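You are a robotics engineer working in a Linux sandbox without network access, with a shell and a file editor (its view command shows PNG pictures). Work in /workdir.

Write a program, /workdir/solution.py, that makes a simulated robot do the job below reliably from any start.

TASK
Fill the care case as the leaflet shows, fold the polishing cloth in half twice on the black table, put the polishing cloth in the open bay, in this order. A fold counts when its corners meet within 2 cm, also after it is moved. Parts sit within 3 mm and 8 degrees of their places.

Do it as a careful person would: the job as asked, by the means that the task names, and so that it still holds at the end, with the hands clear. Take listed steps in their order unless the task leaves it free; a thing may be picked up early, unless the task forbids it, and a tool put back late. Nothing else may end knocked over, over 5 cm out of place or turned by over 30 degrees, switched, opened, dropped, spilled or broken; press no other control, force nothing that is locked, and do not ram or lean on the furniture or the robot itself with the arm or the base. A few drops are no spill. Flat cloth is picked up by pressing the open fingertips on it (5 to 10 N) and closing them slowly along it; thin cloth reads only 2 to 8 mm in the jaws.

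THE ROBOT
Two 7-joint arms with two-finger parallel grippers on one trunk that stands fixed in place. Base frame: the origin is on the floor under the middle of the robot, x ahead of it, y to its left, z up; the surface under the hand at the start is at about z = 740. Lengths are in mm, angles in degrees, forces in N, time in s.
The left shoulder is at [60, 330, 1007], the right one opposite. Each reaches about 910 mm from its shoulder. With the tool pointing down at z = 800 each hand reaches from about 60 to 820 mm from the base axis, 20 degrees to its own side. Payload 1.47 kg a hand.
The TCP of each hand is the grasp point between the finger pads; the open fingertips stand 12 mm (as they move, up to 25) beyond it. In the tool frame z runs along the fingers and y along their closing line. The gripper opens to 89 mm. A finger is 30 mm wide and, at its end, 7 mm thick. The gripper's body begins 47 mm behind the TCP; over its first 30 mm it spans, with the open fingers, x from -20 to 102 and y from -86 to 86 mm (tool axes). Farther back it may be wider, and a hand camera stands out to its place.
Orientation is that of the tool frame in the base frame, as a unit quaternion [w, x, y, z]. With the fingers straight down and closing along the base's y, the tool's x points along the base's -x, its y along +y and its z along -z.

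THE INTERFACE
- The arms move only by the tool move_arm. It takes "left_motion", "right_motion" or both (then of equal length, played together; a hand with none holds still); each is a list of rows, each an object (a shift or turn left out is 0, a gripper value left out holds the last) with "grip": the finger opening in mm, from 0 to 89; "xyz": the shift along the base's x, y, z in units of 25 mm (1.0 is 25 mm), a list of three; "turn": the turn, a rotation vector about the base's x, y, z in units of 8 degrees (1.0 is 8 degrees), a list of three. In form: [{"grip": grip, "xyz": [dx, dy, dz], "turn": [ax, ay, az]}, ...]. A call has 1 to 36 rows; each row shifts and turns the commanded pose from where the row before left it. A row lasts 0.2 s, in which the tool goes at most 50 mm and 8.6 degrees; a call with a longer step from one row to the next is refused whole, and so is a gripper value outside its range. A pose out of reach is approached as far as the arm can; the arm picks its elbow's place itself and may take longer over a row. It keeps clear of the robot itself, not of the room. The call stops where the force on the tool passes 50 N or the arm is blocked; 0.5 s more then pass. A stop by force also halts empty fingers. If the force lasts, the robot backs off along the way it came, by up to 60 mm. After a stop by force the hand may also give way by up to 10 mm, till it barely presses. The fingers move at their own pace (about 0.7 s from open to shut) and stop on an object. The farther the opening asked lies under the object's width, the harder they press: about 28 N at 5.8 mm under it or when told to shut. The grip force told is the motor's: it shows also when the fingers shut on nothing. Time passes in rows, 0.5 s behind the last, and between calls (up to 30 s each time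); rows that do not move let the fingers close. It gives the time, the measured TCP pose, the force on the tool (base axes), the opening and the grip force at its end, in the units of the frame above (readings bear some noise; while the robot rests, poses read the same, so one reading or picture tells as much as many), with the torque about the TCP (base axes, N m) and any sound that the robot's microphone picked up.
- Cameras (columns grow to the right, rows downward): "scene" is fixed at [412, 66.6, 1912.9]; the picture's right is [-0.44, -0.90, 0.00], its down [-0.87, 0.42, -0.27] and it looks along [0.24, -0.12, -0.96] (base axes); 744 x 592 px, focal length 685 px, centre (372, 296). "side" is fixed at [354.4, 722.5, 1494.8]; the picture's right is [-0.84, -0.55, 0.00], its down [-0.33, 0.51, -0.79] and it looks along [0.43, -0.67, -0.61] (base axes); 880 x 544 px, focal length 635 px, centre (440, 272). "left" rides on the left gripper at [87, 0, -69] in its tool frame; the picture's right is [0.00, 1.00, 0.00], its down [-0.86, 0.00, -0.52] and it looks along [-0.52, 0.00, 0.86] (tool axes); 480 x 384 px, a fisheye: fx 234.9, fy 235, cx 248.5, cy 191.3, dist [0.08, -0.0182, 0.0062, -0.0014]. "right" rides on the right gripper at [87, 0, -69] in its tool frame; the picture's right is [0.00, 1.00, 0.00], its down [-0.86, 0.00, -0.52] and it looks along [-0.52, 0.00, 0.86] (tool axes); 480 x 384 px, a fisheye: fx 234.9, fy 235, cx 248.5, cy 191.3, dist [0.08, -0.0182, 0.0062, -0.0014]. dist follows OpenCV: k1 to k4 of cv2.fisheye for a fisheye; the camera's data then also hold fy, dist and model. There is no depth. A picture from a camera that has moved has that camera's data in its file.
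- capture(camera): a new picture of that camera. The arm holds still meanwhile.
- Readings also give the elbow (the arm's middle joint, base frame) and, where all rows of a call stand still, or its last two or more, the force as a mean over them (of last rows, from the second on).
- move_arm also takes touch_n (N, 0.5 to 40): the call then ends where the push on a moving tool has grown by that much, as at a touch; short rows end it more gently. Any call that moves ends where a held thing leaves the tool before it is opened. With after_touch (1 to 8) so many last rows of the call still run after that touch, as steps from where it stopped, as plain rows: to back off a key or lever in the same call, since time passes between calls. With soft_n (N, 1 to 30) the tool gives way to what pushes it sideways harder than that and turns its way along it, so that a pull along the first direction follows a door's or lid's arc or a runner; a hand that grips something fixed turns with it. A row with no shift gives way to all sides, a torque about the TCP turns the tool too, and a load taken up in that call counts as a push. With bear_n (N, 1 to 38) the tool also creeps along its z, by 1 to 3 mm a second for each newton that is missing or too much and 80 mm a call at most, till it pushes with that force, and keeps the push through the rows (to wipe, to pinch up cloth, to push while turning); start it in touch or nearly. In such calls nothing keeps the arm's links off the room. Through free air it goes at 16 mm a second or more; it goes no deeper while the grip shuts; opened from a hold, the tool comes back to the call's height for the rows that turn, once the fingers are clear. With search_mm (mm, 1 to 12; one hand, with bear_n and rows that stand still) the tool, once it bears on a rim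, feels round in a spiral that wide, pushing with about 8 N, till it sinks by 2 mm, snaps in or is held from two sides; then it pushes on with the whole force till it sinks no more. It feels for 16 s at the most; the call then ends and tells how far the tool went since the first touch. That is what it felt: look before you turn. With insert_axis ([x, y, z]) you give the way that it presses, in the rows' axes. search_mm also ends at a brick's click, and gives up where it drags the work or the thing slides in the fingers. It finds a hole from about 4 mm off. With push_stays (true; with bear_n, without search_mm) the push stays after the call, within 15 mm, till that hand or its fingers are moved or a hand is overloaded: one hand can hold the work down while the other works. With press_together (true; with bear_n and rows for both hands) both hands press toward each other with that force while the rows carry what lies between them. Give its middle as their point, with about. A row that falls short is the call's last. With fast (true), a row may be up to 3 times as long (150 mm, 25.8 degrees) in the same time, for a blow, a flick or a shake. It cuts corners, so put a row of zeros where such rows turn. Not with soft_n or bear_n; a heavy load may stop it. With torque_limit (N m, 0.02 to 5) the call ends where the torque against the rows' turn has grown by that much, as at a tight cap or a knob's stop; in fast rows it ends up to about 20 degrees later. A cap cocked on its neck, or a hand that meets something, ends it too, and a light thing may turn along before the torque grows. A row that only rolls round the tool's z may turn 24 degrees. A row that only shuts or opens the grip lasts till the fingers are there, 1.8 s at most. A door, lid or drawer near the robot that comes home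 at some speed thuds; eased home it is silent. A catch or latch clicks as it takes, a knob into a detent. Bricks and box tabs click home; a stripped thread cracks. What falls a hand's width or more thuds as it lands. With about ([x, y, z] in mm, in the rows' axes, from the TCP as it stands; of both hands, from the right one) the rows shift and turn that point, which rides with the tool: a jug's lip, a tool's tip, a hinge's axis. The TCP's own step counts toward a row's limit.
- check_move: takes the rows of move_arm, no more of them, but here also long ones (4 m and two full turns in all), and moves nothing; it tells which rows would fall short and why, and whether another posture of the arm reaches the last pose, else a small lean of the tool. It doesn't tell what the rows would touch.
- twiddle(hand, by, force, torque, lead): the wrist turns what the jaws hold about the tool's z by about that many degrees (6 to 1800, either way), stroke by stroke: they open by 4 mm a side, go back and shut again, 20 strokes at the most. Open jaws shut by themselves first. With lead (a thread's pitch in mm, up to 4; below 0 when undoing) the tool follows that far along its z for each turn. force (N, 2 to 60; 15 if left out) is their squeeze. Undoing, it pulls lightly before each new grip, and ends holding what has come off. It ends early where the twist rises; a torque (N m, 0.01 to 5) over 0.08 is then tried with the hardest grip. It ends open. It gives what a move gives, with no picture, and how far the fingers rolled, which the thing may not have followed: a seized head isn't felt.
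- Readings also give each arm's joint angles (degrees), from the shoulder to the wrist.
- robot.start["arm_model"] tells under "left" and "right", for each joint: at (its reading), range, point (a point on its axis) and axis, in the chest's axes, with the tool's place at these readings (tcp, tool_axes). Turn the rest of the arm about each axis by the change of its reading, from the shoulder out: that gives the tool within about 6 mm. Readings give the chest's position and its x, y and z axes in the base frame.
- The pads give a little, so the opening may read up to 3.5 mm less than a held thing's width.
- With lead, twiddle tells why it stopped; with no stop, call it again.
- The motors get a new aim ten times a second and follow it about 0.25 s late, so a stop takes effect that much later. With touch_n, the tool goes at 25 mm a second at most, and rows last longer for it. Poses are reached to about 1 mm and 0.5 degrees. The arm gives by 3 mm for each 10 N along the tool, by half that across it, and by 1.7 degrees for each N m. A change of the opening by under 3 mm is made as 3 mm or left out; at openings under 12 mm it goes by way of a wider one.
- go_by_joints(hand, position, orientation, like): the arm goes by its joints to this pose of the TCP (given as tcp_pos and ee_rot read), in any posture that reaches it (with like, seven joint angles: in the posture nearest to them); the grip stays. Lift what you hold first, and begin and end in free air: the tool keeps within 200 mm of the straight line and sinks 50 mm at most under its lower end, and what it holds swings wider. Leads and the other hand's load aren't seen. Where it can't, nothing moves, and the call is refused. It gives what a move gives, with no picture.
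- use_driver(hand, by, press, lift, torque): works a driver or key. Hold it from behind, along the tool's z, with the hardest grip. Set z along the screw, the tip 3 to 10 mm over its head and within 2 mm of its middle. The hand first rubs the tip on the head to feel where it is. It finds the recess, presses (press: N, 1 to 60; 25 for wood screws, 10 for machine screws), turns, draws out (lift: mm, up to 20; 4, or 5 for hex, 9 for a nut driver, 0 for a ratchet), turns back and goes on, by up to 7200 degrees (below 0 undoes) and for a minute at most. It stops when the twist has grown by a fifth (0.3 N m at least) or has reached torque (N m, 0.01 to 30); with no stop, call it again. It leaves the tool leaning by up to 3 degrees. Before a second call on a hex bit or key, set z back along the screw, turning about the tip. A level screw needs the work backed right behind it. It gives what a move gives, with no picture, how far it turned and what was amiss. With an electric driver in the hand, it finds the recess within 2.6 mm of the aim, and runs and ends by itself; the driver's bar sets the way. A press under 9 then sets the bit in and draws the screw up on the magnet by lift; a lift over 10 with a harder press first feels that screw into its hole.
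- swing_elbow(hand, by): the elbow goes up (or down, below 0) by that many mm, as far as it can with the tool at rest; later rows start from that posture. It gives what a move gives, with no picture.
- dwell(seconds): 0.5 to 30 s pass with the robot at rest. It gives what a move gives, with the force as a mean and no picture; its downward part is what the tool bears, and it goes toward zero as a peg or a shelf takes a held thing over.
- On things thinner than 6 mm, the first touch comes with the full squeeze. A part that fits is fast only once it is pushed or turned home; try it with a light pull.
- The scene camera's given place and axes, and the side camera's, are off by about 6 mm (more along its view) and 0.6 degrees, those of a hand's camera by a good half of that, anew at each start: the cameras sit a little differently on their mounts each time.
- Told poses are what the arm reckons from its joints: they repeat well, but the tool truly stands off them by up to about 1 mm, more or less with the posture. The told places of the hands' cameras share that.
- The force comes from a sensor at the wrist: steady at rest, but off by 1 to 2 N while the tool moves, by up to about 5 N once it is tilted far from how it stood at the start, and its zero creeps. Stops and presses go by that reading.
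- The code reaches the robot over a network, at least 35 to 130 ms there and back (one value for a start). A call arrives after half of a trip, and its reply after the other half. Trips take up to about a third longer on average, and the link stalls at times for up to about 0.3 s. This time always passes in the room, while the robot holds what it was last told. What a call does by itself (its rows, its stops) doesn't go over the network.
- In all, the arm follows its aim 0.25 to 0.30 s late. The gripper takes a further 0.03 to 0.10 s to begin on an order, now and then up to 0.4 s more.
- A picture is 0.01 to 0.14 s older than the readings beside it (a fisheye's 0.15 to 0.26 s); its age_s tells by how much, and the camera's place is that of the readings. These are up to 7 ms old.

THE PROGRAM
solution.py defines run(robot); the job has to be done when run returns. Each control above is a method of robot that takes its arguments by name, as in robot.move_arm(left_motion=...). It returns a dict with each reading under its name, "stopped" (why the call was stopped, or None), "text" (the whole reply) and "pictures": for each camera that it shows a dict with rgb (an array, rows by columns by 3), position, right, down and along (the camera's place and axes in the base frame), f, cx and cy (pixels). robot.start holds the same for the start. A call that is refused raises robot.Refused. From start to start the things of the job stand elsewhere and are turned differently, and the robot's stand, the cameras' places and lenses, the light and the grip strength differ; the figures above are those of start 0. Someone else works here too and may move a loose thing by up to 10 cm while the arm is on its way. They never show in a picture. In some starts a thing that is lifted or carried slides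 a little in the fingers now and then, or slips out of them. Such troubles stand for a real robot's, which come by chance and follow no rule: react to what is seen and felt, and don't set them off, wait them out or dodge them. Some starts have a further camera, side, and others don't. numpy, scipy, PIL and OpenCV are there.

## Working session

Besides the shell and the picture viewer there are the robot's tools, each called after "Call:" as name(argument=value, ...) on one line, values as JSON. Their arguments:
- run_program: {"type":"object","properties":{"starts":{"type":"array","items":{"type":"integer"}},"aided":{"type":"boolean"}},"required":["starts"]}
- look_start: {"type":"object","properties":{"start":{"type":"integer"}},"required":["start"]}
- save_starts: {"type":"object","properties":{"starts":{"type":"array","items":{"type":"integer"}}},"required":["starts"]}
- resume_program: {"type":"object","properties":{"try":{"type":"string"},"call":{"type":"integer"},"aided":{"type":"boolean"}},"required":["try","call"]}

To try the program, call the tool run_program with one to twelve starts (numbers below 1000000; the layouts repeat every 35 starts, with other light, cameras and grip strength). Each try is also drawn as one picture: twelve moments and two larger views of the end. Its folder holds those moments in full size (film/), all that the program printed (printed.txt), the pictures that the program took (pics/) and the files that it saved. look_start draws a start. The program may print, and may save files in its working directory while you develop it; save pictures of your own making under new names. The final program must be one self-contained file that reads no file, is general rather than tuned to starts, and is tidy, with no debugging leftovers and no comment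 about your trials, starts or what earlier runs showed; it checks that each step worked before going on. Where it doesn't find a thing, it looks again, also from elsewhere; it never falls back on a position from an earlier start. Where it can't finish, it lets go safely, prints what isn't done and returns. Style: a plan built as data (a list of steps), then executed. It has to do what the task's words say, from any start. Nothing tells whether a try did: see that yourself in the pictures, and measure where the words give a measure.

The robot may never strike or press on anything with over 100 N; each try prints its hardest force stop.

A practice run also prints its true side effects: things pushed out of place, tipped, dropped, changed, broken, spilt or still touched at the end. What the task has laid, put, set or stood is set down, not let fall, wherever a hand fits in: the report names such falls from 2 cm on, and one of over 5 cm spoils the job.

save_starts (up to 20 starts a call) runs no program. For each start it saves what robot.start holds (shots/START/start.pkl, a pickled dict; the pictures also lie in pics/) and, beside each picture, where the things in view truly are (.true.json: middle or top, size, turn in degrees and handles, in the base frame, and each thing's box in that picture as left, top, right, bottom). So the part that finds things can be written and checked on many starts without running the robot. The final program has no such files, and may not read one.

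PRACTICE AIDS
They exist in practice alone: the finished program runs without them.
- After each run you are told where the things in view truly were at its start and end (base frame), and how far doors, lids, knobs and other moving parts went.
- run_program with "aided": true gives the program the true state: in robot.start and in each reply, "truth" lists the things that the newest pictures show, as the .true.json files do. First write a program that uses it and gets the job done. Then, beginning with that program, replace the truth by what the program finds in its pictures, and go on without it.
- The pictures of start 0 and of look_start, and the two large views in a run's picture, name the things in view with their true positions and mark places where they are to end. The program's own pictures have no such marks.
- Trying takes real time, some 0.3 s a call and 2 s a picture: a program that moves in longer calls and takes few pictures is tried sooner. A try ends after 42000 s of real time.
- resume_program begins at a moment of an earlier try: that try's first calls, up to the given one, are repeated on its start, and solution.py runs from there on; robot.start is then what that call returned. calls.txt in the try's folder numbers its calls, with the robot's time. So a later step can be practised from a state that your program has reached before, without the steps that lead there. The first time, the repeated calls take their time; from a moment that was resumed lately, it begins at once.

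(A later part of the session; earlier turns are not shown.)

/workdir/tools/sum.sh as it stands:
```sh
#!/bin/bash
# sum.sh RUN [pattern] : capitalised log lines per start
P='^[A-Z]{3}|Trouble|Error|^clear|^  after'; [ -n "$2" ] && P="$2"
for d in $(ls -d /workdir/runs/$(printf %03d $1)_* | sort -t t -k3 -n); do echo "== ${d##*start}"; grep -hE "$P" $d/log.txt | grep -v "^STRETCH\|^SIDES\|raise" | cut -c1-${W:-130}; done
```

Call:
run_program(starts=[1,4,5,7,6,8,12,20,13,16,17,0], aided=true)

```text
start 1: the program ran to its end; ended at 641 s after 239 calls; force stops 0; side effects: none; picture: runs/015_start1/film.png
truly, at the start (base frame, mm): care case middle [668.0, -293.0, 760.0], turned 107.0 degrees; groove wash bottle middle [569.0, 278.0, 789.0], turned 128.0 degrees; stylus drops vial middle [530.0, 510.0, 770.0], turned -6.0 degrees; bubble level middle [627.0, 426.0, 756.0], turned 90.0 degrees; singles adapter middle [445.0, 291.0, 759.0], turned -22.0 degrees; tip putty pot middle [752.0, 194.0, 760.0], turned 25.0 degrees; groove brush middle [443.0, 471.0, 759.0], turned -10.0 degrees; polishing cloth middle [600.0, 55.0, 756.0], its own corners [[579.0, 166.0, 741.0], [599.0, 69.0, 741.0], [704.0, -52.0, 741.0], [492.0, 5.0, 741.0]], 30% lying open; black table top [750.0, -20.0, 740.0], turned -90.0 degrees; open bay top [727.0, -275.0, 748.0], turned 107.0 degrees
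truly, at the end (base frame, mm): care case middle [668.0, -293.0, 760.0], turned 107.0 degrees; groove wash bottle middle [426.0, 581.0, 789.0], turned 128.0 degrees; stylus drops vial middle [530.0, 510.0, 770.0], turned -6.0 degrees; bubble level middle [627.0, 426.0, 756.0], turned 90.0 degrees; singles adapter middle [495.0, 580.0, 759.0], turned -18.0 degrees; tip putty pot middle [566.0, 579.0, 760.0], turned 23.0 degrees; groove brush middle [443.0, 471.0, 759.0], turned -10.0 degrees; polishing cloth middle [656.0, 86.0, 747.0], its own corners [[715.0, 299.0, 749.0], [612.0, 75.0, 741.0], [711.0, -107.0, 755.0], [504.0, 78.0, 741.0]], 46% lying open; black table top [750.0, -20.0, 740.0], turned -90.0 degrees; open bay top [727.0, -275.0, 748.0], turned 107.0 degrees; care kit leaflet middle [983.0, -17.0, 873.0], turned -91.0 degrees

start 4: the program ran to its end; ended at 400 s after 164 calls; force stops 0; side effects: none; picture: runs/015_start4/film.png
truly, at the start (base frame, mm): care case middle [553.0, -411.0, 760.0], turned 54.0 degrees; groove wash bottle middle [396.0, 152.0, 789.0], turned 54.0 degrees; stylus drops vial middle [419.0, 318.0, 770.0], turned -127.0 degrees; bubble level middle [356.0, -14.0, 756.0], turned 114.0 degrees; singles adapter middle [640.0, 108.0, 759.0], turned -142.0 degrees; tip putty pot middle [377.0, 381.0, 760.0], turned 174.0 degrees; groove brush middle [574.0, 203.0, 759.0], turned -36.0 degrees; polishing cloth middle [500.0, 5.0, 756.0], its own corners [[479.0, 116.0, 741.0], [499.0, 19.0, 741.0], [604.0, -102.0, 741.0], [392.0, -45.0, 741.0]], 30% lying open; black table top [650.0, -70.0, 740.0], turned -90.0 degrees; open bay top [603.0, -447.0, 748.0], turned 54.0 degrees
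truly, at the end (base frame, mm): care case middle [553.0, -411.0, 760.0], turned 54.0 degrees; groove wash bottle middle [325.0, 530.0, 789.0], turned 52.0 degrees; stylus drops vial middle [419.0, 318.0, 770.0], turned -127.0 degrees; bubble level middle [396.0, 530.0, 756.0], turned 118.0 degrees; singles adapter middle [464.0, 532.0, 759.0], turned -144.0 degrees; tip putty pot middle [377.0, 381.0, 760.0], turned 174.0 degrees; groove brush middle [535.0, 530.0, 759.0], turned -35.0 degrees; polishing cloth middle [589.0, -473.0, 760.0], its own corners [[620.0, -558.0, 756.0], [604.0, -565.0, 752.0], [601.0, -561.0, 749.0], [609.0, -549.0, 749.0]], 19% lying open; black table top [650.0, -70.0, 740.0], turned -90.0 degrees; open bay top [603.0, -447.0, 748.0], turned 54.0 degrees

start 5: the program ran to its end; ended at 429 s after 178 calls; force stops 0; side effects: none; picture: runs/015_start5/film.png
truly, at the start (base frame, mm): care case middle [571.0, -311.0, 760.0], turned 137.0 degrees; groove wash bottle middle [638.0, 171.0, 789.0], turned 99.0 degrees; stylus drops vial middle [344.0, 491.0, 770.0], turned -151.0 degrees; bubble level middle [444.0, 398.0, 756.0], turned 68.0 degrees; singles adapter middle [664.0, 494.0, 759.0], turned 24.0 degrees; tip putty pot middle [346.0, 214.0, 760.0], turned 104.0 degrees; groove brush middle [396.0, 131.0, 759.0], turned 177.0 degrees; polishing cloth middle [463.0, 67.0, 757.0], its own corners [[458.0, 170.0, 741.0], [449.0, 70.0, 741.0], [534.0, -6.0, 746.0], [389.0, 94.0, 741.0]], 25% lying open; black table top [650.0, 30.0, 740.0], turned -90.0 degrees; open bay top [612.0, -267.0, 748.0], turned 137.0 degrees
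truly, at the end (base frame, mm): care case middle [571.0, -311.0, 760.0], turned 137.0 degrees; groove wash bottle middle [688.0, 127.0, 757.0], turned -170.0 degrees; stylus drops vial middle [344.0, 491.0, 770.0], turned -151.0 degrees; bubble level middle [444.0, 398.0, 756.0], turned 68.0 degrees; singles adapter middle [664.0, 494.0, 759.0], turned 24.0 degrees; tip putty pot middle [324.0, 633.0, 760.0], turned 102.0 degrees; groove brush middle [394.0, 631.0, 759.0], turned 177.0 degrees; polishing cloth middle [531.0, 140.0, 747.0], its own corners [[351.0, 90.0, 741.0], [530.0, 314.0, 741.0], [670.0, 254.0, 746.0], [638.0, -41.0, 741.0]], 76% lying open; black table top [650.0, 30.0, 740.0], turned -90.0 degrees; open bay top [612.0, -267.0, 748.0], turned 137.0 degrees; care kit leaflet middle [858.0, 126.0, 873.0], turned -96.0 degrees

start 7: the program ran to its end; ended at 15 s after 3 calls; force stops 0; side effects: none; picture: runs/015_start7/film.png
truly, at the start (base frame, mm): care case middle [704.0, -376.0, 760.0], turned -173.0 degrees; groove wash bottle middle [792.0, 260.0, 789.0], turned 153.0 degrees; stylus drops vial middle [583.0, 297.0, 770.0], turned 147.0 degrees; bubble level middle [549.0, 495.0, 756.0], turned 134.0 degrees; singles adapter middle [622.0, 372.0, 759.0], turned 136.0 degrees; tip putty pot middle [736.0, 412.0, 760.0], turned 29.0 degrees; groove brush middle [518.0, 378.0, 759.0], turned 147.0 degrees; polishing cloth middle [613.0, 9.0, 762.0], its own corners [[561.0, 111.0, 741.0], [623.0, 16.0, 741.0], [703.0, -14.0, 754.0], [546.0, -1.0, 741.0]], 20% lying open; black table top [750.0, -20.0, 740.0], turned -90.0 degrees; open bay top [697.0, -316.0, 748.0], turned -173.0 degrees
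truly, at the end (base frame, mm): care case middle [704.0, -376.0, 760.0], turned -173.0 degrees; groove wash bottle middle [792.0, 260.0, 789.0], turned 153.0 degrees; stylus drops vial middle [583.0, 297.0, 770.0], turned 147.0 degrees; bubble level middle [549.0, 495.0, 756.0], turned 134.0 degrees; singles adapter middle [622.0, 372.0, 759.0], turned 136.0 degrees; tip putty pot middle [736.0, 412.0, 760.0], turned 29.0 degrees; groove brush middle [518.0, 378.0, 759.0], turned 147.0 degrees; polishing cloth middle [613.0, 9.0, 762.0], its own corners [[561.0, 111.0, 741.0], [623.0, 16.0, 741.0], [703.0, -14.0, 754.0], [546.0, -1.0, 741.0]], 20% lying open; black table top [750.0, -20.0, 740.0], turned -90.0 degrees; open bay top [697.0, -316.0, 748.0], turned -173.0 degrees

start 6: the program ran to its end; ended at 354 s after 146 calls; force stops 0; side effects: none; picture: runs/015_start6/film.png
truly, at the start (base frame, mm): care case middle [561.0, -441.0, 760.0], turned -163.0 degrees; groove wash bottle middle [439.0, 283.0, 789.0], turned -110.0 degrees; stylus drops vial middle [728.0, 19.0, 770.0], turned 132.0 degrees; bubble level middle [391.0, 193.0, 756.0], turned 0.0 degrees; singles adapter middle [631.0, 353.0, 759.0], turned -158.0 degrees; tip putty pot middle [408.0, 89.0, 760.0], turned -75.0 degrees; groove brush middle [641.0, 201.0, 759.0], turned -72.0 degrees; polishing cloth middle [547.0, -52.0, 757.0], its own corners [[515.0, 60.0, 741.0], [537.0, -28.0, 741.0], [657.0, -147.0, 741.0], [467.0, -79.0, 741.0]], 26% lying open; black table top [700.0, -70.0, 740.0], turned -90.0 degrees; open bay top [543.0, -383.0, 748.0], turned -163.0 degrees
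truly, at the end (base frame, mm): care case middle [561.0, -441.0, 760.0], turned -163.0 degrees; groove wash bottle middle [439.0, 283.0, 789.0], turned -110.0 degrees; stylus drops vial middle [378.0, 529.0, 770.0], turned 132.0 degrees; bubble level middle [444.0, 532.0, 756.0], turned 1.0 degrees; singles adapter middle [631.0, 353.0, 759.0], turned -158.0 degrees; tip putty pot middle [513.0, 532.0, 760.0], turned -73.0 degrees; groove brush middle [584.0, 530.0, 759.0], turned -72.0 degrees; polishing cloth middle [523.0, -389.0, 758.0], its own corners [[508.0, -486.0, 772.0], [496.0, -473.0, 749.0], [471.0, -460.0, 749.0], [488.0, -478.0, 757.0]], 23% lying open; black table top [700.0, -70.0, 740.0], turned -90.0 degrees; open bay top [543.0, -383.0, 748.0], turned -163.0 degrees

start 8: the program ran to its end; ended at 35 s after 15 calls; force stops 0; side effects: none; picture: runs/015_start8/film.png
truly, at the start (base frame, mm): care case middle [673.0, -273.0, 760.0], turned 19.0 degrees; groove wash bottle middle [614.0, 468.0, 789.0], turned -74.0 degrees; stylus drops vial middle [480.0, 73.0, 770.0], turned -110.0 degrees; bubble level middle [759.0, 297.0, 756.0], turned 19.0 degrees; singles adapter middle [530.0, 228.0, 759.0], turned 104.0 degrees; tip putty pot middle [607.0, 357.0, 760.0], turned 91.0 degrees; groove brush middle [472.0, 507.0, 759.0], turned 51.0 degrees; polishing cloth middle [617.0, 133.0, 759.0], its own corners [[592.0, 246.0, 741.0], [604.0, 152.0, 741.0], [721.0, 57.0, 741.0], [527.0, 112.0, 741.0]], 26% lying open; black table top [750.0, 80.0, 740.0], turned -90.0 degrees; open bay top [693.0, -331.0, 748.0], turned 19.0 degrees
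truly, at the end (base frame, mm): care case middle [673.0, -273.0, 760.0], turned 19.0 degrees; groove wash bottle middle [614.0, 468.0, 789.0], turned -74.0 degrees; stylus drops vial middle [480.0, 73.0, 770.0], turned -110.0 degrees; bubble level middle [759.0, 297.0, 756.0], turned 19.0 degrees; singles adapter middle [530.0, 228.0, 759.0], turned 104.0 degrees; tip putty pot middle [607.0, 357.0, 760.0], turned 91.0 degrees; groove brush middle [472.0, 507.0, 759.0], turned 51.0 degrees; polishing cloth middle [617.0, 133.0, 759.0], its own corners [[592.0, 246.0, 741.0], [604.0, 152.0, 741.0], [721.0, 57.0, 741.0], [527.0, 112.0, 741.0]], 26% lying open; black table top [750.0, 80.0, 740.0], turned -90.0 degrees; open bay top [693.0, -331.0, 748.0], turned 19.0 degrees

start 12: the program ran to its end; ended at 490 s after 210 calls; force stops 0; side effects: none; picture: runs/015_start12/film.png
truly, at the start (base frame, mm): care case middle [628.0, -441.0, 760.0], turned 173.0 degrees; groove wash bottle middle [704.0, 136.0, 789.0], turned 90.0 degrees; stylus drops vial middle [565.0, 202.0, 770.0], turned 65.0 degrees; bubble level middle [726.0, 457.0, 756.0], turned 146.0 degrees; singles adapter middle [480.0, 273.0, 759.0], turned 66.0 degrees; tip putty pot middle [397.0, 137.0, 760.0], turned 139.0 degrees; groove brush middle [573.0, 363.0, 759.0], turned 10.0 degrees; polishing cloth middle [557.0, -46.0, 763.0], its own corners [[556.0, 94.0, 747.0], [566.0, -40.0, 741.0], [619.0, -78.0, 745.0], [497.0, -26.0, 742.0]], 22% lying open; black table top [700.0, -70.0, 740.0], turned -90.0 degrees; open bay top [635.0, -380.0, 748.0], turned 173.0 degrees
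truly, at the end (base frame, mm): care case middle [628.0, -441.0, 760.0], turned 173.0 degrees; groove wash bottle middle [375.0, 530.0, 789.0], turned 90.0 degrees; stylus drops vial middle [445.0, 530.0, 770.0], turned 65.0 degrees; bubble level middle [726.0, 457.0, 756.0], turned 146.0 degrees; singles adapter middle [480.0, 273.0, 759.0], turned 66.0 degrees; tip putty pot middle [516.0, 531.0, 760.0], turned 139.0 degrees; groove brush middle [573.0, 363.0, 759.0], turned 10.0 degrees; polishing cloth middle [615.0, -379.0, 758.0], its own corners [[574.0, -470.0, 756.0], [559.0, -448.0, 754.0], [543.0, -435.0, 752.0], [559.0, -441.0, 749.0]], 20% lying open; black table top [700.0, -70.0, 740.0], turned -90.0 degrees; open bay top [635.0, -380.0, 748.0], turned 173.0 degrees

start 20: the program ran to its end; ended at 350 s after 154 calls; force stops 0; side effects: none; picture: runs/015_start20/film.png
truly, at the start (base frame, mm): care case middle [650.0, -338.0, 760.0], turned -173.0 degrees; groove wash bottle middle [592.0, -18.0, 789.0], turned 163.0 degrees; stylus drops vial middle [431.0, 368.0, 770.0], turned -36.0 degrees; bubble level middle [527.0, 204.0, 756.0], turned 123.0 degrees; singles adapter middle [721.0, 350.0, 759.0], turned -40.0 degrees; tip putty pot middle [377.0, 149.0, 760.0], turned -67.0 degrees; groove brush middle [675.0, 214.0, 759.0], turned 168.0 degrees; polishing cloth middle [497.0, -10.0, 759.0], its own corners [[472.0, 114.0, 741.0], [488.0, 13.0, 741.0], [593.0, -124.0, 741.0], [415.0, -30.0, 741.0]], 26% lying open; black table top [650.0, -70.0, 740.0], turned -90.0 degrees; open bay top [643.0, -277.0, 748.0], turned -173.0 degrees
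truly, at the end (base frame, mm): care case middle [650.0, -338.0, 760.0], turned -173.0 degrees; groove wash bottle middle [325.0, 531.0, 789.0], turned 161.0 degrees; stylus drops vial middle [431.0, 368.0, 770.0], turned -36.0 degrees; bubble level middle [396.0, 531.0, 756.0], turned 124.0 degrees; singles adapter middle [721.0, 350.0, 759.0], turned -40.0 degrees; tip putty pot middle [465.0, 529.0, 760.0], turned -65.0 degrees; groove brush middle [579.0, 441.0, 753.0], turned 124.0 degrees; polishing cloth middle [495.0, 141.0, 755.0], its own corners [[438.0, 173.0, 741.0], [474.0, 92.0, 741.0], [409.0, 219.0, 742.0], [531.0, 170.0, 778.0]], 18% lying open; black table top [650.0, -70.0, 740.0], turned -90.0 degrees; open bay top [643.0, -277.0, 748.0], turned -173.0 degrees

start 13: the program ran to its end; ended at 325 s after 134 calls; force stops 0; side effects: none; picture: runs/015_start13/film.png
truly, at the start (base frame, mm): care case middle [631.0, -365.0, 760.0], turned -139.0 degrees; groove wash bottle middle [671.0, 424.0, 789.0], turned 23.0 degrees; stylus drops vial middle [658.0, 188.0, 770.0], turned -42.0 degrees; bubble level middle [502.0, 407.0, 756.0], turned -62.0 degrees; singles adapter middle [397.0, 112.0, 759.0], turned -97.0 degrees; tip putty pot middle [599.0, 399.0, 760.0], turned 77.0 degrees; groove brush middle [428.0, 499.0, 759.0], turned -85.0 degrees; polishing cloth middle [602.0, 91.0, 757.0], its own corners [[580.0, 206.0, 741.0], [590.0, 96.0, 741.0], [710.0, 2.0, 741.0], [507.0, 62.0, 741.0]], 28% lying open; black table top [700.0, 30.0, 740.0], turned -90.0 degrees; open bay top [591.0, -318.0, 748.0], turned -139.0 degrees
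truly, at the end (base frame, mm): care case middle [631.0, -365.0, 760.0], turned -139.0 degrees; groove wash bottle middle [671.0, 424.0, 789.0], turned 23.0 degrees; stylus drops vial middle [375.0, 631.0, 770.0], turned -46.0 degrees; bubble level middle [502.0, 407.0, 756.0], turned -62.0 degrees; singles adapter middle [446.0, 631.0, 759.0], turned -96.0 degrees; tip putty pot middle [599.0, 399.0, 760.0], turned 77.0 degrees; groove brush middle [428.0, 499.0, 759.0], turned -85.0 degrees; polishing cloth middle [363.0, 461.0, 723.0], its own corners [[442.0, 456.0, 794.0], [323.0, 639.0, 674.0], [298.0, 401.0, 583.0], [449.0, 302.0, 741.0]], 37% lying open; black table top [700.0, 30.0, 740.0], turned -90.0 degrees; open bay top [591.0, -318.0, 748.0], turned -139.0 degrees

start 16: the program ran to its end; ended at 426 s after 185 calls; force stops 0; side effects: none; picture: runs/015_start16/film.png
truly, at the start (base frame, mm): care case middle [647.0, -325.0, 760.0], turned -101.0 degrees; groove wash bottle middle [655.0, 257.0, 789.0], turned -107.0 degrees; stylus drops vial middle [661.0, 151.0, 770.0], turned -95.0 degrees; bubble level middle [507.0, 268.0, 756.0], turned -156.0 degrees; singles adapter middle [457.0, 410.0, 759.0], turned 103.0 degrees; tip putty pot middle [584.0, 304.0, 760.0], turned 41.0 degrees; groove brush middle [424.0, 294.0, 759.0], turned -100.0 degrees; polishing cloth middle [547.0, 35.0, 759.0], its own corners [[520.0, 149.0, 741.0], [543.0, 56.0, 741.0], [651.0, -69.0, 741.0], [453.0, 19.0, 741.0]], 29% lying open; black table top [700.0, -20.0, 740.0], turned -90.0 degrees; open bay top [587.0, -314.0, 748.0], turned -101.0 degrees; care kit leaflet middle [841.0, 114.0, 873.0], turned -93.0 degrees
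truly, at the end (base frame, mm): care case middle [647.0, -325.0, 760.0], turned -101.0 degrees; groove wash bottle middle [375.0, 581.0, 789.0], turned -108.0 degrees; stylus drops vial middle [446.0, 581.0, 770.0], turned -95.0 degrees; bubble level middle [515.0, 581.0, 756.0], turned -155.0 degrees; singles adapter middle [457.0, 410.0, 759.0], turned 103.0 degrees; tip putty pot middle [584.0, 304.0, 760.0], turned 41.0 degrees; groove brush middle [424.0, 294.0, 759.0], turned -100.0 degrees; polishing cloth middle [593.0, 22.0, 751.0], its own corners [[499.0, 16.0, 741.0], [678.0, 25.0, 741.0], [645.0, -24.0, 748.0], [555.0, 30.0, 764.0]], 34% lying open; black table top [700.0, -20.0, 740.0], turned -90.0 degrees; open bay top [587.0, -314.0, 748.0], turned -101.0 degrees; care kit leaflet middle [841.0, 114.0, 873.0], turned -93.0 degrees

start 17: the program ran to its end; ended at 407 s after 164 calls; force stops 0; side effects: none; picture: runs/015_start17/film.png
truly, at the start (base frame, mm): care case middle [609.0, -255.0, 760.0], turned -159.0 degrees; groove wash bottle middle [514.0, 216.0, 789.0], turned -42.0 degrees; stylus drops vial middle [452.0, 485.0, 770.0], turned -79.0 degrees; bubble level middle [828.0, 479.0, 756.0], turned -54.0 degrees; singles adapter middle [711.0, 575.0, 759.0], turned -159.0 degrees; tip putty pot middle [712.0, 376.0, 760.0], turned -46.0 degrees; groove brush middle [517.0, 434.0, 759.0], turned -180.0 degrees; polishing cloth middle [560.0, 131.0, 761.0], its own corners [[516.0, 269.0, 743.0], [556.0, 142.0, 741.0], [657.0, 45.0, 741.0], [505.0, 138.0, 761.0]], 28% lying open; black table top [750.0, 80.0, 740.0], turned -90.0 degrees; open bay top [587.0, -198.0, 748.0], turned -159.0 degrees
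truly, at the end (base frame, mm): care case middle [609.0, -255.0, 760.0], turned -159.0 degrees; groove wash bottle middle [426.0, 680.0, 789.0], turned -43.0 degrees; stylus drops vial middle [452.0, 485.0, 770.0], turned -79.0 degrees; bubble level middle [828.0, 479.0, 756.0], turned -54.0 degrees; singles adapter middle [711.0, 575.0, 759.0], turned -159.0 degrees; tip putty pot middle [494.0, 681.0, 760.0], turned -47.0 degrees; groove brush middle [517.0, 434.0, 759.0], turned -180.0 degrees; polishing cloth middle [559.0, 167.0, 742.0], its own corners [[405.0, 322.0, 745.0], [397.0, 25.0, 745.0], [713.0, 16.0, 741.0], [695.0, 282.0, 753.0]], 99% lying open; black table top [750.0, 80.0, 740.0], turned -90.0 degrees; open bay top [587.0, -198.0, 748.0], turned -159.0 degrees

start 0: the program ran to its end; ended at 328 s after 142 calls; force stops 0; side effects: none; picture: runs/015_start0/film.png
truly, at the start (base frame, mm): care case middle [758.0, -396.0, 760.0], turned 158.0 degrees; groove wash bottle middle [469.0, 211.0, 789.0], turned 116.0 degrees; stylus drops vial middle [594.0, 289.0, 770.0], turned -48.0 degrees; bubble level middle [817.0, 415.0, 756.0], turned 175.0 degrees; singles adapter middle [726.0, 257.0, 759.0], turned -72.0 degrees; tip putty pot middle [594.0, 40.0, 760.0], turned -169.0 degrees; groove brush middle [570.0, 207.0, 759.0], turned 5.0 degrees; polishing cloth middle [684.0, 67.0, 761.0], its own corners [[615.0, 151.0, 741.0], [677.0, 60.0, 741.0], [824.0, 16.0, 746.0], [610.0, 63.0, 743.0]], 24% lying open; black table top [800.0, -70.0, 740.0], turned -90.0 degrees; open bay top [781.0, -339.0, 748.0], turned 158.0 degrees
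truly, at the end (base frame, mm): care case middle [758.0, -396.0, 760.0], turned 158.0 degrees; groove wash bottle middle [475.0, 529.0, 789.0], turned 115.0 degrees; stylus drops vial middle [594.0, 289.0, 770.0], turned -48.0 degrees; bubble level middle [817.0, 415.0, 756.0], turned 175.0 degrees; singles adapter middle [544.0, 531.0, 759.0], turned -72.0 degrees; tip putty pot middle [617.0, 530.0, 760.0], turned -170.0 degrees; groove brush middle [686.0, 529.0, 759.0], turned 5.0 degrees; polishing cloth middle [646.0, 144.0, 749.0], its own corners [[659.0, 302.0, 741.0], [637.0, 153.0, 741.0], [635.0, -50.0, 743.0], [604.0, 45.0, 750.0]], 42% lying open; black table top [800.0, -70.0, 740.0], turned -90.0 degrees; open bay top [781.0, -339.0, 748.0], turned 158.0 degrees; care kit leaflet middle [1005.0, 32.0, 873.0], turned -91.0 degrees
```

```bash
cd /workdir; W=120 tools/sum.sh 15 '^[A-Z]{3}|Trouble|Error|^clear' | cut -c1-120
```

```text
== 0
VAR along edge
CASE [0.9, 0.4] 0.2 near -3 [-2.54, 0.09, 0.98, 0.12, 0.23, -0.1]
SEEN [119, 226, 88, 176] 0.23 true [110, 154, 219, 88, 249, 67] 0.24
CHOSE c0/66/s0.25 c3/3/s0.51
PINCH [(4.4, -39, 0)]
SECOND c3/3/s0.80
PINCH [(2.4, -73, 9)]
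LAY -1.0 177 [90, -90]
SEEN [188, 136, 242, 180] 0.42 true [123, 161, 247, 136, 247, 210] 0.43
CHOSE c0/54/s0.40 c2/2/s1.00
PINCH [(4.1, 51, 0)]
SECOND c2/2/s0.93
PINCH [(1.7, 41, 9)]
LAY 1.0 248 [90, -90]
SEEN [86, 297, 176, 199] 0.43 true [39, 274, 261, 183, 287, 144] 0.44
CHOSE c3/3/s0.41 None
PINCH [(2.4, 75, 0)]
SECOND c2/2/s0.83
PINCH [(2.0, -50, 0)]
LAY -1.0 186 [90, -90]
SEEN [262, 268, 292, 225] 0.87 true [270, 283, 223, 263, 406, 321] 0.86
SMOOTH
SEEN [262, 277, 281, 238] 0.84 true [268, 292, 241, 263, 419, 325] 0.89
CHOSE c0/2/s0.87 None
PINCH [(2.0, -44, 0)]
SECOND None
SECOND None
SEEN [31, 369, 82, 322] 0.42 true [151, 203, 100, 263, 353, 113] 0.42
CHOSE c2/3/s0.98 c3/46/s0.15
TROUBLE an arm fell short of its aim
<run_path>.Trouble: an arm fell short of its aim
    except Trouble as e: log('TROUBLE',e); C.let_go(); return False
<run_path>.Trouble: an arm fell short of its aim
== 1
VAR across edge
CASE [0.5, 0.4] 0.3 near -2 [1.18, -0.7, 5.03, 0.2, 0.2, -0.14]
SEEN [17, 264, 121, 272] 0.29 true [99, 160, 220, 183, 251, 125] 0.3
CHOSE c3/1/s0.61 c2/0/s0.96
PINCH [(1.9, -6, 0)]
SECOND c2/1/s0.81
TROUBLE the fingers closed without the cloth
SEEN [149, 145, 83, 191] 0.21 true [85, 110, 183, 79, 149, 78] 0.22
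CHOSE c2/2/s0.99 c3/72/s0.41
PINCH [(2.4, 17, 0)]
SECOND None
SECOND c3/78/s0.22
PINCH [(3.1, 27, 0)]
LAY -1.0 258 [-180, -180]
SEEN [269, 259, 177, 319] 0.7 true [126, 276, 268, 213, 354, 252] 0.7
CHOSE c0/38/s0.90 None
PINCH [(2.4, -60, 0)]
SECOND None
SECOND c1/62/s0.15
PINCH [(3.1, -7, 15)]
LAY 1.0 196 [0, 0]
SEEN [26, 293, 196, 297] 0.27 true [263, 130, 95, 250, 298, 40] 0.28
CHOSE c1/75/s0.28 None
PINCH [(1.9, -68, 6)]
SECOND None
SECOND c0/106/s0.17
PINCH [(3.6, 0, 0)]
LAY -1.0 215 [0, -180]
SEEN [174, 250, 117, 235] 0.42 true [238, 114, 250, 30, 251, 250] 0.42
CHOSE c2/3/s0.95 None
PINCH [(2.4, 45, 0)]
SECOND None
SECOND None
SEEN [42, 386, 55, 372] 0.35 true [198, 217, 261, 154, 414, 45] 0.37
CHOSE c0/3/s0.12 None
PINCH [(2.4, -75, 0)]
SECOND None
TROUBLE an arm fell short of its aim
SEEN [106, 170, 102, 166] 0.22 true [117, 92, 87, 81, 91, 40] 0.23
CHOSE c1/59/s0.41 c2/77/s0.20
PINCH [(1.9, -2, 6)]
SECOND c2/68/s0.13
PINCH [(2.9, -94, 0)]
LAY -1.0 201 [0, 0]
SEEN [53, 223, 210, 225] 0.32 true [60, 146, 143, 178, 151, 132] 0.33
CHOSE c3/15/s0.01 None
PINCH [(1.9, -39, 0)]
SECOND c2/49/s0.13
PINCH [(2.9, -104, 6)]
LAY 1.0 183 [0, 0]
SEEN [291, 219, 299, 86] 0.53 true [155, 190, 197, 283, 342, 162] 0.54
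CHOSE c0/1/s1.00 None
PINCH [(1.9, -21, 0)]
SECOND c2/38/s0.44
PINCH [(1.9, -22, 12)]
LAY 1.0 357 [-180, -20]
NOT FLAT
== 4
VAR along shallow
CASE [-0.5, 0.1] 0.4 near -2 [4.33, 1.38, 2.62, -0.15, 0.35, 0.37]
SEEN [20, 261, 124, 268] 0.29 true [99, 160, 220, 183, 251, 125] 0.3
CHOSE c3/1/s0.68 c2/2/s0.96
PINCH [(2.4, 85, 0)]
SECOND c2/1/s0.73
TROUBLE the fingers closed without the cloth
SEEN [68, 141, 174, 190] 0.21 true [94, 112, 167, 104, 170, 61] 0.22
CHOSE c3/71/s0.63 c2/2/s0.70
PINCH [(2.4, -53, 0)]
SECOND c2/2/s0.64
PINCH [(2.0, -35, 0)]
LAY -1.0 300 [90, -90]
SEEN [199, 286, 72, 277] 0.42 true [224, 292, 226, 184, 267, 68] 0.43
CHOSE c1/2/s0.94 None
PINCH [(2.4, -86, 0)]
SECOND c2/4/s0.57
PINCH [(2.0, 26, 0)]
LAY 1.0 244 [90, -90]
SEEN [278, 302, 260, 308] 0.91 true [281, 306, 259, 311, 417, 402] 0.92
SMOOTH
SEEN [288, 312, 289, 307] 0.99 true [291, 315, 289, 309, 431, 421] 0.99
FLAT after 4
PINCH [(3.6, -88, 0), (2.4, 92, 0)]
SEEN [123, 307, 136, 317] 0.46 true [8, 317, 12, 312, 322, 307] 0.48
HALVED False
SEEN [304, 137, 311, 126] 0.46 true [5, 312, 12, 307, 317, 303] 0.48
TURNED False
PINCH [(4.1, 82, 0), (12.0, -98, 3)]
SEEN [139, 147, 152, 147] 0.25 true [4, 11, 20, 14, 14, 17] 0.27
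QUARTERED True
PINCH [(6.4, -93, 0)]
SEEN [146, 110, 147, 117] 0.2 true [18, 6, 14, 16, 20, 17] 0.19
INBAY True
== 5
VAR across shallow
CASE [-0.9, 0.1] -0.0 near -8 [-2.06, -1.34, -1.59, 0.26, 0.0, 0.24]
clear groove wash bottle stopped in row 6 (left hand): the held thing left the tool; the commanded pose is now the measu
clear groove wash bottle stopped in row 3 (left hand): the held thing left the tool; the commanded pose is now the measu
SEEN [134, 228, 134, 136] 0.24 true [100, 113, 175, 103, 191, 65] 0.25
CHOSE c0/30/s0.30 c3/2/s0.59
PINCH [(6.7, 86, 0)]
SECOND c3/1/s0.78
PINCH [(2.3, 71, 9)]
LAY -1.0 198 [0, 90]
SEEN [205, 226, 270, 255] 0.61 true [180, 180, 274, 231, 330, 263] 0.62
CHOSE c1/67/s0.57 c2/2/s0.97
PINCH [(2.3, 53, 0)]
SECOND c2/2/s0.91
PINCH [(2.1, -23, 0)]
LAY 1.0 178 [0, 0]
SEEN [204, 235, 288, 259] 0.7 true [155, 273, 291, 231, 333, 324] 0.72
CHOSE c0/31/s0.34 c3/2/s0.92
PINCH [(2.7, 129, 0)]
SECOND c3/1/s0.83
PINCH [(1.3, 29, 0)]
LAY -1.0 199 [0, -180]
SEEN [255, 229, 286, 292] 0.75 true [212, 205, 290, 296, 395, 284] 0.75
CHOSE c1/76/s0.30 c2/2/s1.00
TROUBLE the fingers closed without the cloth
SEEN [252, 225, 291, 292] 0.75 true [211, 199, 296, 297, 392, 283] 0.76
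CHOSE c2/1/s1.00 c3/2/s0.97
PINCH [(2.3, -38, 0)]
SECOND c3/2/s0.91
PINCH [(1.7, -71, 0)]
LAY 1.0 222 [0, 0]
SEEN [308, 274, 305, 285] 0.93 true [289, 305, 276, 307, 421, 412] 0.95
SMOOTH
SEEN [313, 291, 309, 282] 0.98 true [284, 314, 294, 313, 427, 426] 0.99
SMOOTH
SEEN [313, 293, 310, 280] 0.99 true [283, 313, 297, 312, 426, 427] 1.0
CHOSE c3/3/s0.98 c0/1/s0.90
TROUBLE the fingers closed without the cloth
SEEN [315, 284, 295, 286] 0.95 true [289, 316, 288, 299, 422, 421] 0.97
CHOSE c1/1/s0.99 c2/2/s0.92
PINCH [(1.7, -43, 0)]
TROUBLE stopped in row 12 (left hand): the held thing left the tool; the commanded pose is now the measured one
NOT FLAT
== 6
VAR across edge
CASE [-0.2, -0.6] 0.6 near 0 [0.28, 2.38, -0.62, 0.19, 0.21, 0.08]
SEEN [52, 227, 118, 259] 0.26 true [91, 169, 202, 147, 251, 87] 0.26
CHOSE c3/1/s0.55 c2/2/s0.95
PINCH [(2.0, -20, 0)]
SECOND c2/49/s0.66
PINCH [(1.5, -35, 0)]
LAY 1.0 234 [-180, 0]
SEEN [239, 228, 300, 291] 0.8 true [296, 301, 232, 205, 374, 345] 0.8
CHOSE c0/1/s0.95 c1/1/s0.83
PINCH [(2.4, 117, 0)]
SECOND c1/1/s0.87
PINCH [(1.2, 32, 0)]
LAY -1.0 233 [0, -180]
SEEN [303, 289, 310, 282] 0.97 true [284, 310, 288, 301, 421, 416] 0.95
SMOOTH
SEEN [313, 287, 315, 295] 1.01 true [298, 317, 285, 310, 431, 425] 1.0
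FLAT after 3
PINCH [(3.6, -90, 0), (4.4, 90, 0)]
SEEN [143, 293, 137, 297] 0.47 true [297, 10, 292, 10, 300, 289] 0.47
HALVED False
SEEN [299, 140, 296, 137] 0.47 true [296, 10, 290, 12, 298, 288] 0.48
TURNED False
PINCH [(3.6, 86, 3), (3.6, -94, 0)]
SEEN [160, 154, 142, 156] 0.27 true [25, 42, 43, 20, 63, 13] 0.29
QUARTERED True
PINCH [(6.5, -84, 0)]
SEEN [160, 154, 112, 163] 0.25 true [29, 28, 26, 26, 51, 12] 0.23
INBAY False
== 7
VAR along edge
<run_path>.Trouble: an arm fell short of its aim
== 8
VAR along shallow
CASE [0.3, 0.6] 0.2 near -8 [2.18, 0.57, 0.47, -0.29, 0.36, 0.2]
clear stylus drops vial an arm fell short of its aim
<run_path>.Trouble: an arm fell short of its aim
== 12
VAR across shallow
CASE [0.2, 0.6] 0.6 near 1 [2.0, 0.41, 2.98, -0.21, -0.26, -0.22]
SEEN [8, 209, 131, 240] 0.22 true [135, 65, 133, 134, 183, 70] 0.22
CHOSE c0/8/s0.11 c3/1/s0.37
PINCH [(3.6, 96, 0)]
SECOND c3/1/s0.41
PINCH [(2.8, -31, 3)]
LAY -1.0 187 [0, -180]
SEEN [200, 199, 154, 244] 0.41 true [207, 201, 106, 237, 302, 222] 0.42
CHOSE c1/2/s0.98 c2/2/s0.50
TROUBLE the fingers closed without the cloth
SEEN [209, 194, 151, 247] 0.42 true [214, 194, 106, 234, 299, 221] 0.43
CHOSE c1/1/s0.82 c2/2/s0.58
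PINCH [(2.0, 30, 0)]
SECOND c2/1/s0.54
PINCH [(2.0, -36, 0)]
LAY 1.0 212 [0, 0]
SEEN [265, 256, 288, 309] 0.85 true [269, 258, 289, 311, 397, 398] 0.85
CHOSE c0/1/s0.89 c3/1/s1.00
PINCH [(2.4, -46, 0)]
SECOND c3/0/s0.97
PINCH [(1.6, 51, 0)]
LAY -1.0 248 [180, -180]
SEEN [253, 315, 281, 303] 0.93 true [252, 298, 285, 302, 417, 388] 0.92
SMOOTH
SEEN [272, 315, 293, 314] 0.99 true [274, 306, 297, 316, 433, 412] 1.0
SMOOTH
SEEN [256, 310, 280, 319] 0.92 true [291, 313, 296, 316, 430, 429] 0.99
CHOSE c1/1/s0.75 c2/0/s0.93
PINCH [(1.6, 51, 0)]
SECOND c2/1/s0.97
PINCH [(2.0, -41, 0)]
LAY 1.0 256 [0, 0]
SEEN [289, 299, 290, 313] 0.98 true [292, 302, 292, 317, 429, 422] 0.98
SMOOTH
SEEN [293, 313, 296, 309] 1.0 true [296, 315, 297, 313, 433, 431] 1.0
FLAT after 8
PINCH [(3.6, -88, 0), (2.8, 92, 0)]
SEEN [135, 316, 145, 314] 0.49 true [7, 317, 9, 316, 320, 313] 0.5
HALVED True
SEEN [315, 145, 306, 137] 0.48 true [7, 311, 8, 309, 315, 306] 0.49
TURNED True
PINCH [(3.6, 80, 0), (4.0, -100, 3)]
SEEN [141, 144, 154, 165] 0.26 true [15, 22, 23, 25, 36, 13] 0.27
QUARTERED True
PINCH [(10.8, 85, 0)]
SEEN [114, 159, 97, 174] 0.22 true [27, 21, 17, 33, 47, 9] 0.2
INBAY True
== 13
VAR across edge
CASE [-0.1, 0.8] -0.6 near 0 [2.62, 3.06, -3.22, 0.17, 0.02, 0.25]
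SEEN [187, 248, 133, 131] 0.28 true [110, 152, 212, 161, 242, 90] 0.28
CHOSE c0/64/s0.53 c2/3/s0.98
PINCH [(2.0, 25, 0)]
SECOND c2/3/s0.94
PINCH [(2.3, 0, 3)]
LAY 1.0 294 [0, 0]
SEEN [120, 311, 295, 281] 0.52 true [276, 296, 286, 223, 421, 59] 0.54
CHOSE c1/4/s0.79 None
TROUBLE the fingers closed without the cloth
SEEN [170, 256, 287, 272] 0.51 true [270, 292, 288, 216, 423, 59] 0.53
CHOSE c1/7/s0.43 None
PINCH [(2.0, 5, 0)]
SECOND c2/6/s0.23
PINCH [(3.2, 30, 3)]
LAY -1.0 226 [-180, -180]
SEEN [271, 219, 264, 285] 0.7 true [273, 279, 237, 185, 384, 287] 0.71
CHOSE c0/1/s0.99 c3/58/s0.27
PINCH [(2.3, 43, 0)]
SECOND c3/58/s0.22
PINCH [(2.0, -48, 0)]
LAY 1.0 220 [0, 0]
SEEN [294, 257, 289, 307] 0.94 true [295, 311, 260, 232, 426, 339] 0.95
SMOOTH
SEEN [295, 262, 295, 305] 0.96 true [296, 309, 263, 241, 431, 342] 0.96
SMOOTH
SEEN [296, 262, 295, 305] 0.96 true [297, 308, 263, 241, 430, 344] 0.97
CHOSE c1/4/s0.99 c0/2/s0.91
TROUBLE the fingers closed without the cloth
<run_path>.Trouble: stopped in row 12 (left hand): the held thing left the tool; the commanded pose is now the measured 
== 16
VAR along shallow
CASE [0.8, -0.4] 0.5 near -8 [-0.55, 2.71, -1.03, -0.1, 0.04, -0.0]
SEEN [58, 222, 133, 254] 0.29 true [96, 165, 217, 146, 254, 97] 0.29
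CHOSE c3/3/s0.69 c2/3/s1.00
PINCH [(2.3, 68, 0)]
SECOND c2/4/s0.81
TROUBLE the fingers closed without the cloth
SEEN [132, 153, 73, 211] 0.24 true [93, 130, 165, 99, 211, 52] 0.25
CHOSE c3/68/s0.18 c2/2/s0.76
PINCH [(2.3, -63, 0)]
SECOND c2/2/s0.70
PINCH [(1.5, -14, 0)]
LAY -1.0 280 [90, -90]
SEEN [135, 253, 40, 327] 0.31 true [169, 256, 255, 126, 264, 44] 0.33
CHOSE c1/2/s0.96 None
PINCH [(2.3, -95, 0)]
SECOND c2/2/s0.95
PINCH [(0.8, 36, 0)]
LAY 1.0 244 [90, -90]
SEEN [282, 303, 244, 305] 0.89 true [283, 304, 215, 310, 380, 407] 0.89
SMOOTH
SEEN [290, 311, 258, 305] 0.92 true [294, 312, 229, 308, 391, 417] 0.91
SMOOTH
SEEN [291, 310, 255, 305] 0.92 true [294, 312, 229, 308, 391, 417] 0.91
CHOSE c0/2/s1.00 c3/2/s0.88
TROUBLE the fingers closed without the cloth
SEEN [283, 305, 253, 297] 0.9 true [286, 308, 227, 301, 379, 414] 0.91
CHOSE c0/3/s0.72 c3/3/s0.88
PINCH [(1.9, 46, 0)]
SECOND c3/1/s0.71
PINCH [(2.3, -47, 0)]
LAY -1.0 239 [90, -90]
SEEN [209, 303, 245, 306] 0.79 true [209, 299, 219, 310, 367, 377] 0.79
CHOSE c1/1/s0.98 c2/31/s0.79
PINCH [(2.3, -35, 0)]
SECOND c2/30/s0.85
PINCH [(1.1, 48, 0)]
LAY 1.0 254 [90, -90]
SEEN [251, 293, 223, 310] 0.82 true [252, 299, 183, 312, 354, 391] 0.82
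CHOSE c0/2/s0.97 c3/2/s0.99
PINCH [(1.1, 45, 0)]
SECOND c3/2/s0.83
PINCH [(2.3, -40, 0)]
TROUBLE stopped in row 6 (left hand): the held thing left the tool; the commanded pose is now the measured one
NOT FLAT
== 17
VAR across shallow
CASE [0.2, 0.6] 0.0 near -1 [0.23, 1.17, 4.37, -0.16, 0.24, 0.39]
SEEN [53, 240, 115, 258] 0.28 true [134, 140, 179, 132, 265, 55] 0.28
CHOSE c0/1/s0.18 c2/1/s0.89
PINCH [(2.3, -35, 0)]
SECOND c2/1/s0.84
PINCH [(2.3, 7, 0)]
LAY 1.0 335 [-180, 0]
SEEN [75, 395, 90, 312] 0.47 true [275, 309, 290, 271, 396, 20] 0.48
CHOSE c1/2/s0.82 None
TROUBLE the fingers closed without the cloth
SEEN [52, 397, 70, 344] 0.45 true [273, 305, 290, 267, 402, 16] 0.47
CHOSE c0/5/s0.40 c1/1/s0.77
PINCH [(2.3, 48, 0)]
SECOND c1/1/s0.78
PINCH [(3.9, 102, 6)]
LAY -1.0 223 [0, 90]
SEEN [397, 179, 135, 231] 0.43 true [269, 306, 284, 264, 407, 23] 0.45
CHOSE c1/2/s0.52 c2/6/s0.24
PINCH [(2.1, 44, 0)]
TROUBLE stopped in row 19 (left hand): the held thing left the tool; the commanded pose is now the measured one
SEEN [183, 229, 301, 271] 0.47 true [274, 308, 249, 162, 409, 229] 0.48
CHOSE c3/29/s0.56 c2/7/s0.27
PINCH [(2.8, 53, 0)]
SECOND c2/6/s0.20
PINCH [(2.8, -21, 6)]
LAY 1.0 196 [0, 0]
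SEEN [286, 263, 308, 291] 0.92 true [292, 311, 241, 291, 419, 381] 0.92
SMOOTH
SEEN [286, 276, 316, 291] 0.95 true [290, 316, 255, 290, 426, 386] 0.96
SMOOTH
SEEN [286, 284, 313, 289] 0.96 true [288, 316, 264, 288, 429, 387] 0.97
CHOSE c0/3/s0.98 c1/2/s1.00
PINCH [(2.3, 124, 0)]
SECOND c1/1/s1.00
PINCH [(1.2, 31, 0)]
LAY -1.0 232 [0, -180]
SEEN [299, 266, 309, 281] 0.94 true [284, 312, 271, 280, 427, 382] 0.94
SMOOTH
NOT FLAT
== 20
VAR along edge
CASE [1.3, 0.2] -0.6 near -2 [0.79, 1.15, 2.45, 0.16, 0.12, 0.19]
clear groove brush stopped in row 10 (left hand): the held thing left the tool; the commanded pose is now the measured o
SEEN [11, 267, 106, 270] 0.25 true [102, 173, 201, 155, 267, 85] 0.26
CHOSE c3/3/s0.69 c2/3/s0.94
PINCH [(2.4, 69, 0)]
SECOND c2/2/s0.96
TROUBLE the fingers closed without the cloth
SEEN [128, 119, 119, 100] 0.19 true [93, 96, 153, 91, 96, 76] 0.2
CHOSE c0/32/s0.20 c2/2/s0.56
TROUBLE the fingers closed without the cloth
SEEN [136, 123, 120, 98] 0.2 true [93, 96, 165, 89, 104, 91] 0.2
CHOSE c0/35/s0.16 c2/2/s0.60
PINCH [(5.6, 11, 0)]
SECOND c2/2/s0.57
TROUBLE the fingers closed without the cloth
SEEN [58, 146, 121, 149] 0.16 true [90, 118, 141, 131, 31, 97] 0.17
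CHOSE c2/4/s0.51 c3/57/s0.16
TROUBLE the fingers closed without the cloth
SEEN [60, 145, 125, 150] 0.16 true [89, 124, 140, 124, 36, 99] 0.18
CHOSE c2/0/s0.81 c3/60/s0.18
TROUBLE the fingers closed without the cloth
SEEN [57, 154, 127, 159] 0.17 true [89, 136, 139, 111, 47, 101] 0.18
CHOSE c2/1/s0.90 c1/32/s0.13
TROUBLE the fingers closed without the cloth
SEEN [57, 158, 128, 162] 0.17 true [89, 142, 139, 104, 54, 103] 0.18
CHOSE c2/1/s0.88 c1/31/s0.17
TROUBLE the fingers closed without the cloth
SEEN [54, 161, 127, 164] 0.17 true [89, 142, 138, 103, 53, 103] 0.18
CHOSE c2/2/s0.87 c2/62/s0.16
TROUBLE the fingers closed without the cloth
SEEN [59, 159, 126, 164] 0.17 true [90, 142, 137, 102, 53, 104] 0.18
CHOSE c2/2/s0.89 c2/63/s0.19
TROUBLE the fingers closed without the cloth
NOT FLAT
```

```bash
cd /workdir; for s in 7 8 0 1; do echo "== $s"; grep -h -B1 "out of reach" runs/015_start$s/log.txt | sed 's/stops so far[^[]*//' | cut -c1-420 | head -5; done; echo; grep -h -A1 "out of reach" runs/015_start7/calls.txt | cut -c1-600 | head
```

```text
== 7
  pic 1 scene overlook
  [14.6 r36] _play r [538.9,-506.7,959.1] y476 l9 F[0.2,-0.4,-0.1] g88.8 J[-137,-90,62,112,87,111,175] right hand out of reach, approached as far as the arm can: row 29 (row 29: joint 7 at its end (1 is at the shoulder); short by 7.0 mm and 7.0 degrees) [[561, 111, 741], [623, 16, 741], [703, -14, 754], [546, -1, 741]] 0.2
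== 8
  pic 6 scene experiment
  [31.8 r84] _play l [427.2,247.8,922.2] y-496 l1 F[-0.2,0.4,0.3] g47.1 J[-105,-115,48,131,84,137,175] left hand out of reach, approached as far as the arm can: row 26 (row 26: joint 2, 7 at its end (1 is at the shoulder); short by 4.0 mm and 2.0 degrees) 
--
  [33.5 r88] clear_parts l [427.3,247.8,921.2] y-496 l0 F[-0.4,0.5,0.3] g41.9 J[-105,-116,49,131,84,137,176]  
  [34.5 r90] _play l [427.1,249.4,914.1] y-496 l0 F[-0.1,0.2,0.0] g41.9 J[-104,-116,50,132,85,136,175] left hand out of reach, approached as far as the arm can: row 2 (row 2: joint 2, 7 at its end (1 is at the shoulder); short by 9.0 mm and 0.0 degrees) 
== 0
  [324.3 r2260] _play l [636.2,-11.2,787.2] y183 l0 F[0.3,0.2,0.2] g35.7 J[22,52,14,71,-12,58,-140]  [[659, 302, 741], [637, 153, 741], [635, -50, 743], [604, 45, 750]] 0.42
  [326.6 r2266] _play l [636.5,-10.8,784.8] y125 l0 F[-0.4,-0.1,-0.1] g35.7 J[-7,89,92,66,-90,92,-176] left hand out of reach, approached as far as the arm can: row 8 (row 8: joint 7 at its end (1 is at the shoulder); short by 0.0 mm and 3.0 degrees) [[659, 302, 741], [637, 153, 741], [635, -50, 743], [604, 45, 750]] 0.42
TROUBLE an arm fell short of its aim
  [327.6 r2269] _play l [636.2,-10.6,814.9] y125 l1 F[0.4,0.2,0.2] g35.7 J[-6,88,97,66,-91,96,-176] r [329.9,-570.5,979.8] y-30 l0 F[-0.2,0.2,0.4] g88.7 J[35,-52,-58,133,-42,83,26] left hand out of reach, approached as far as the arm can: row 2 (row 2: joint 7 at its end (1 is at the shoulder); short by 19.0 mm and 0.0 degrees) [[659, 302, 741], [637, 153, 741], [635, -50, 743], [604, 45, 750]] 0.42
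== 1
  [423.9 r3297] _play r [328.3,-570.3,979.4] y-30 l0 F[-0.1,0.2,0.1] g88.8 J[31,-48,-57,134,-39,80,23]  [[650, 368, 833], [572, 178, 751], [574, 414, 748], [603, 171, 771]] 0.24
  [427.3 r3337] _play l [569.5,10.9,1178.3] y90 l11 F[-0.8,-0.3,-0.6] g2.4 J[175,-43,-94,51,-53,105,143] left hand out of reach, approached as far as the arm can: row 13 (row 13: joint 1 at its end (1 is at the shoulder); short by 10.0 mm and 0.0 degrees) [[585, 44, 1166], [628, -1, 938], [527, -36, 802], [606, 26, 933]] 0.12
```

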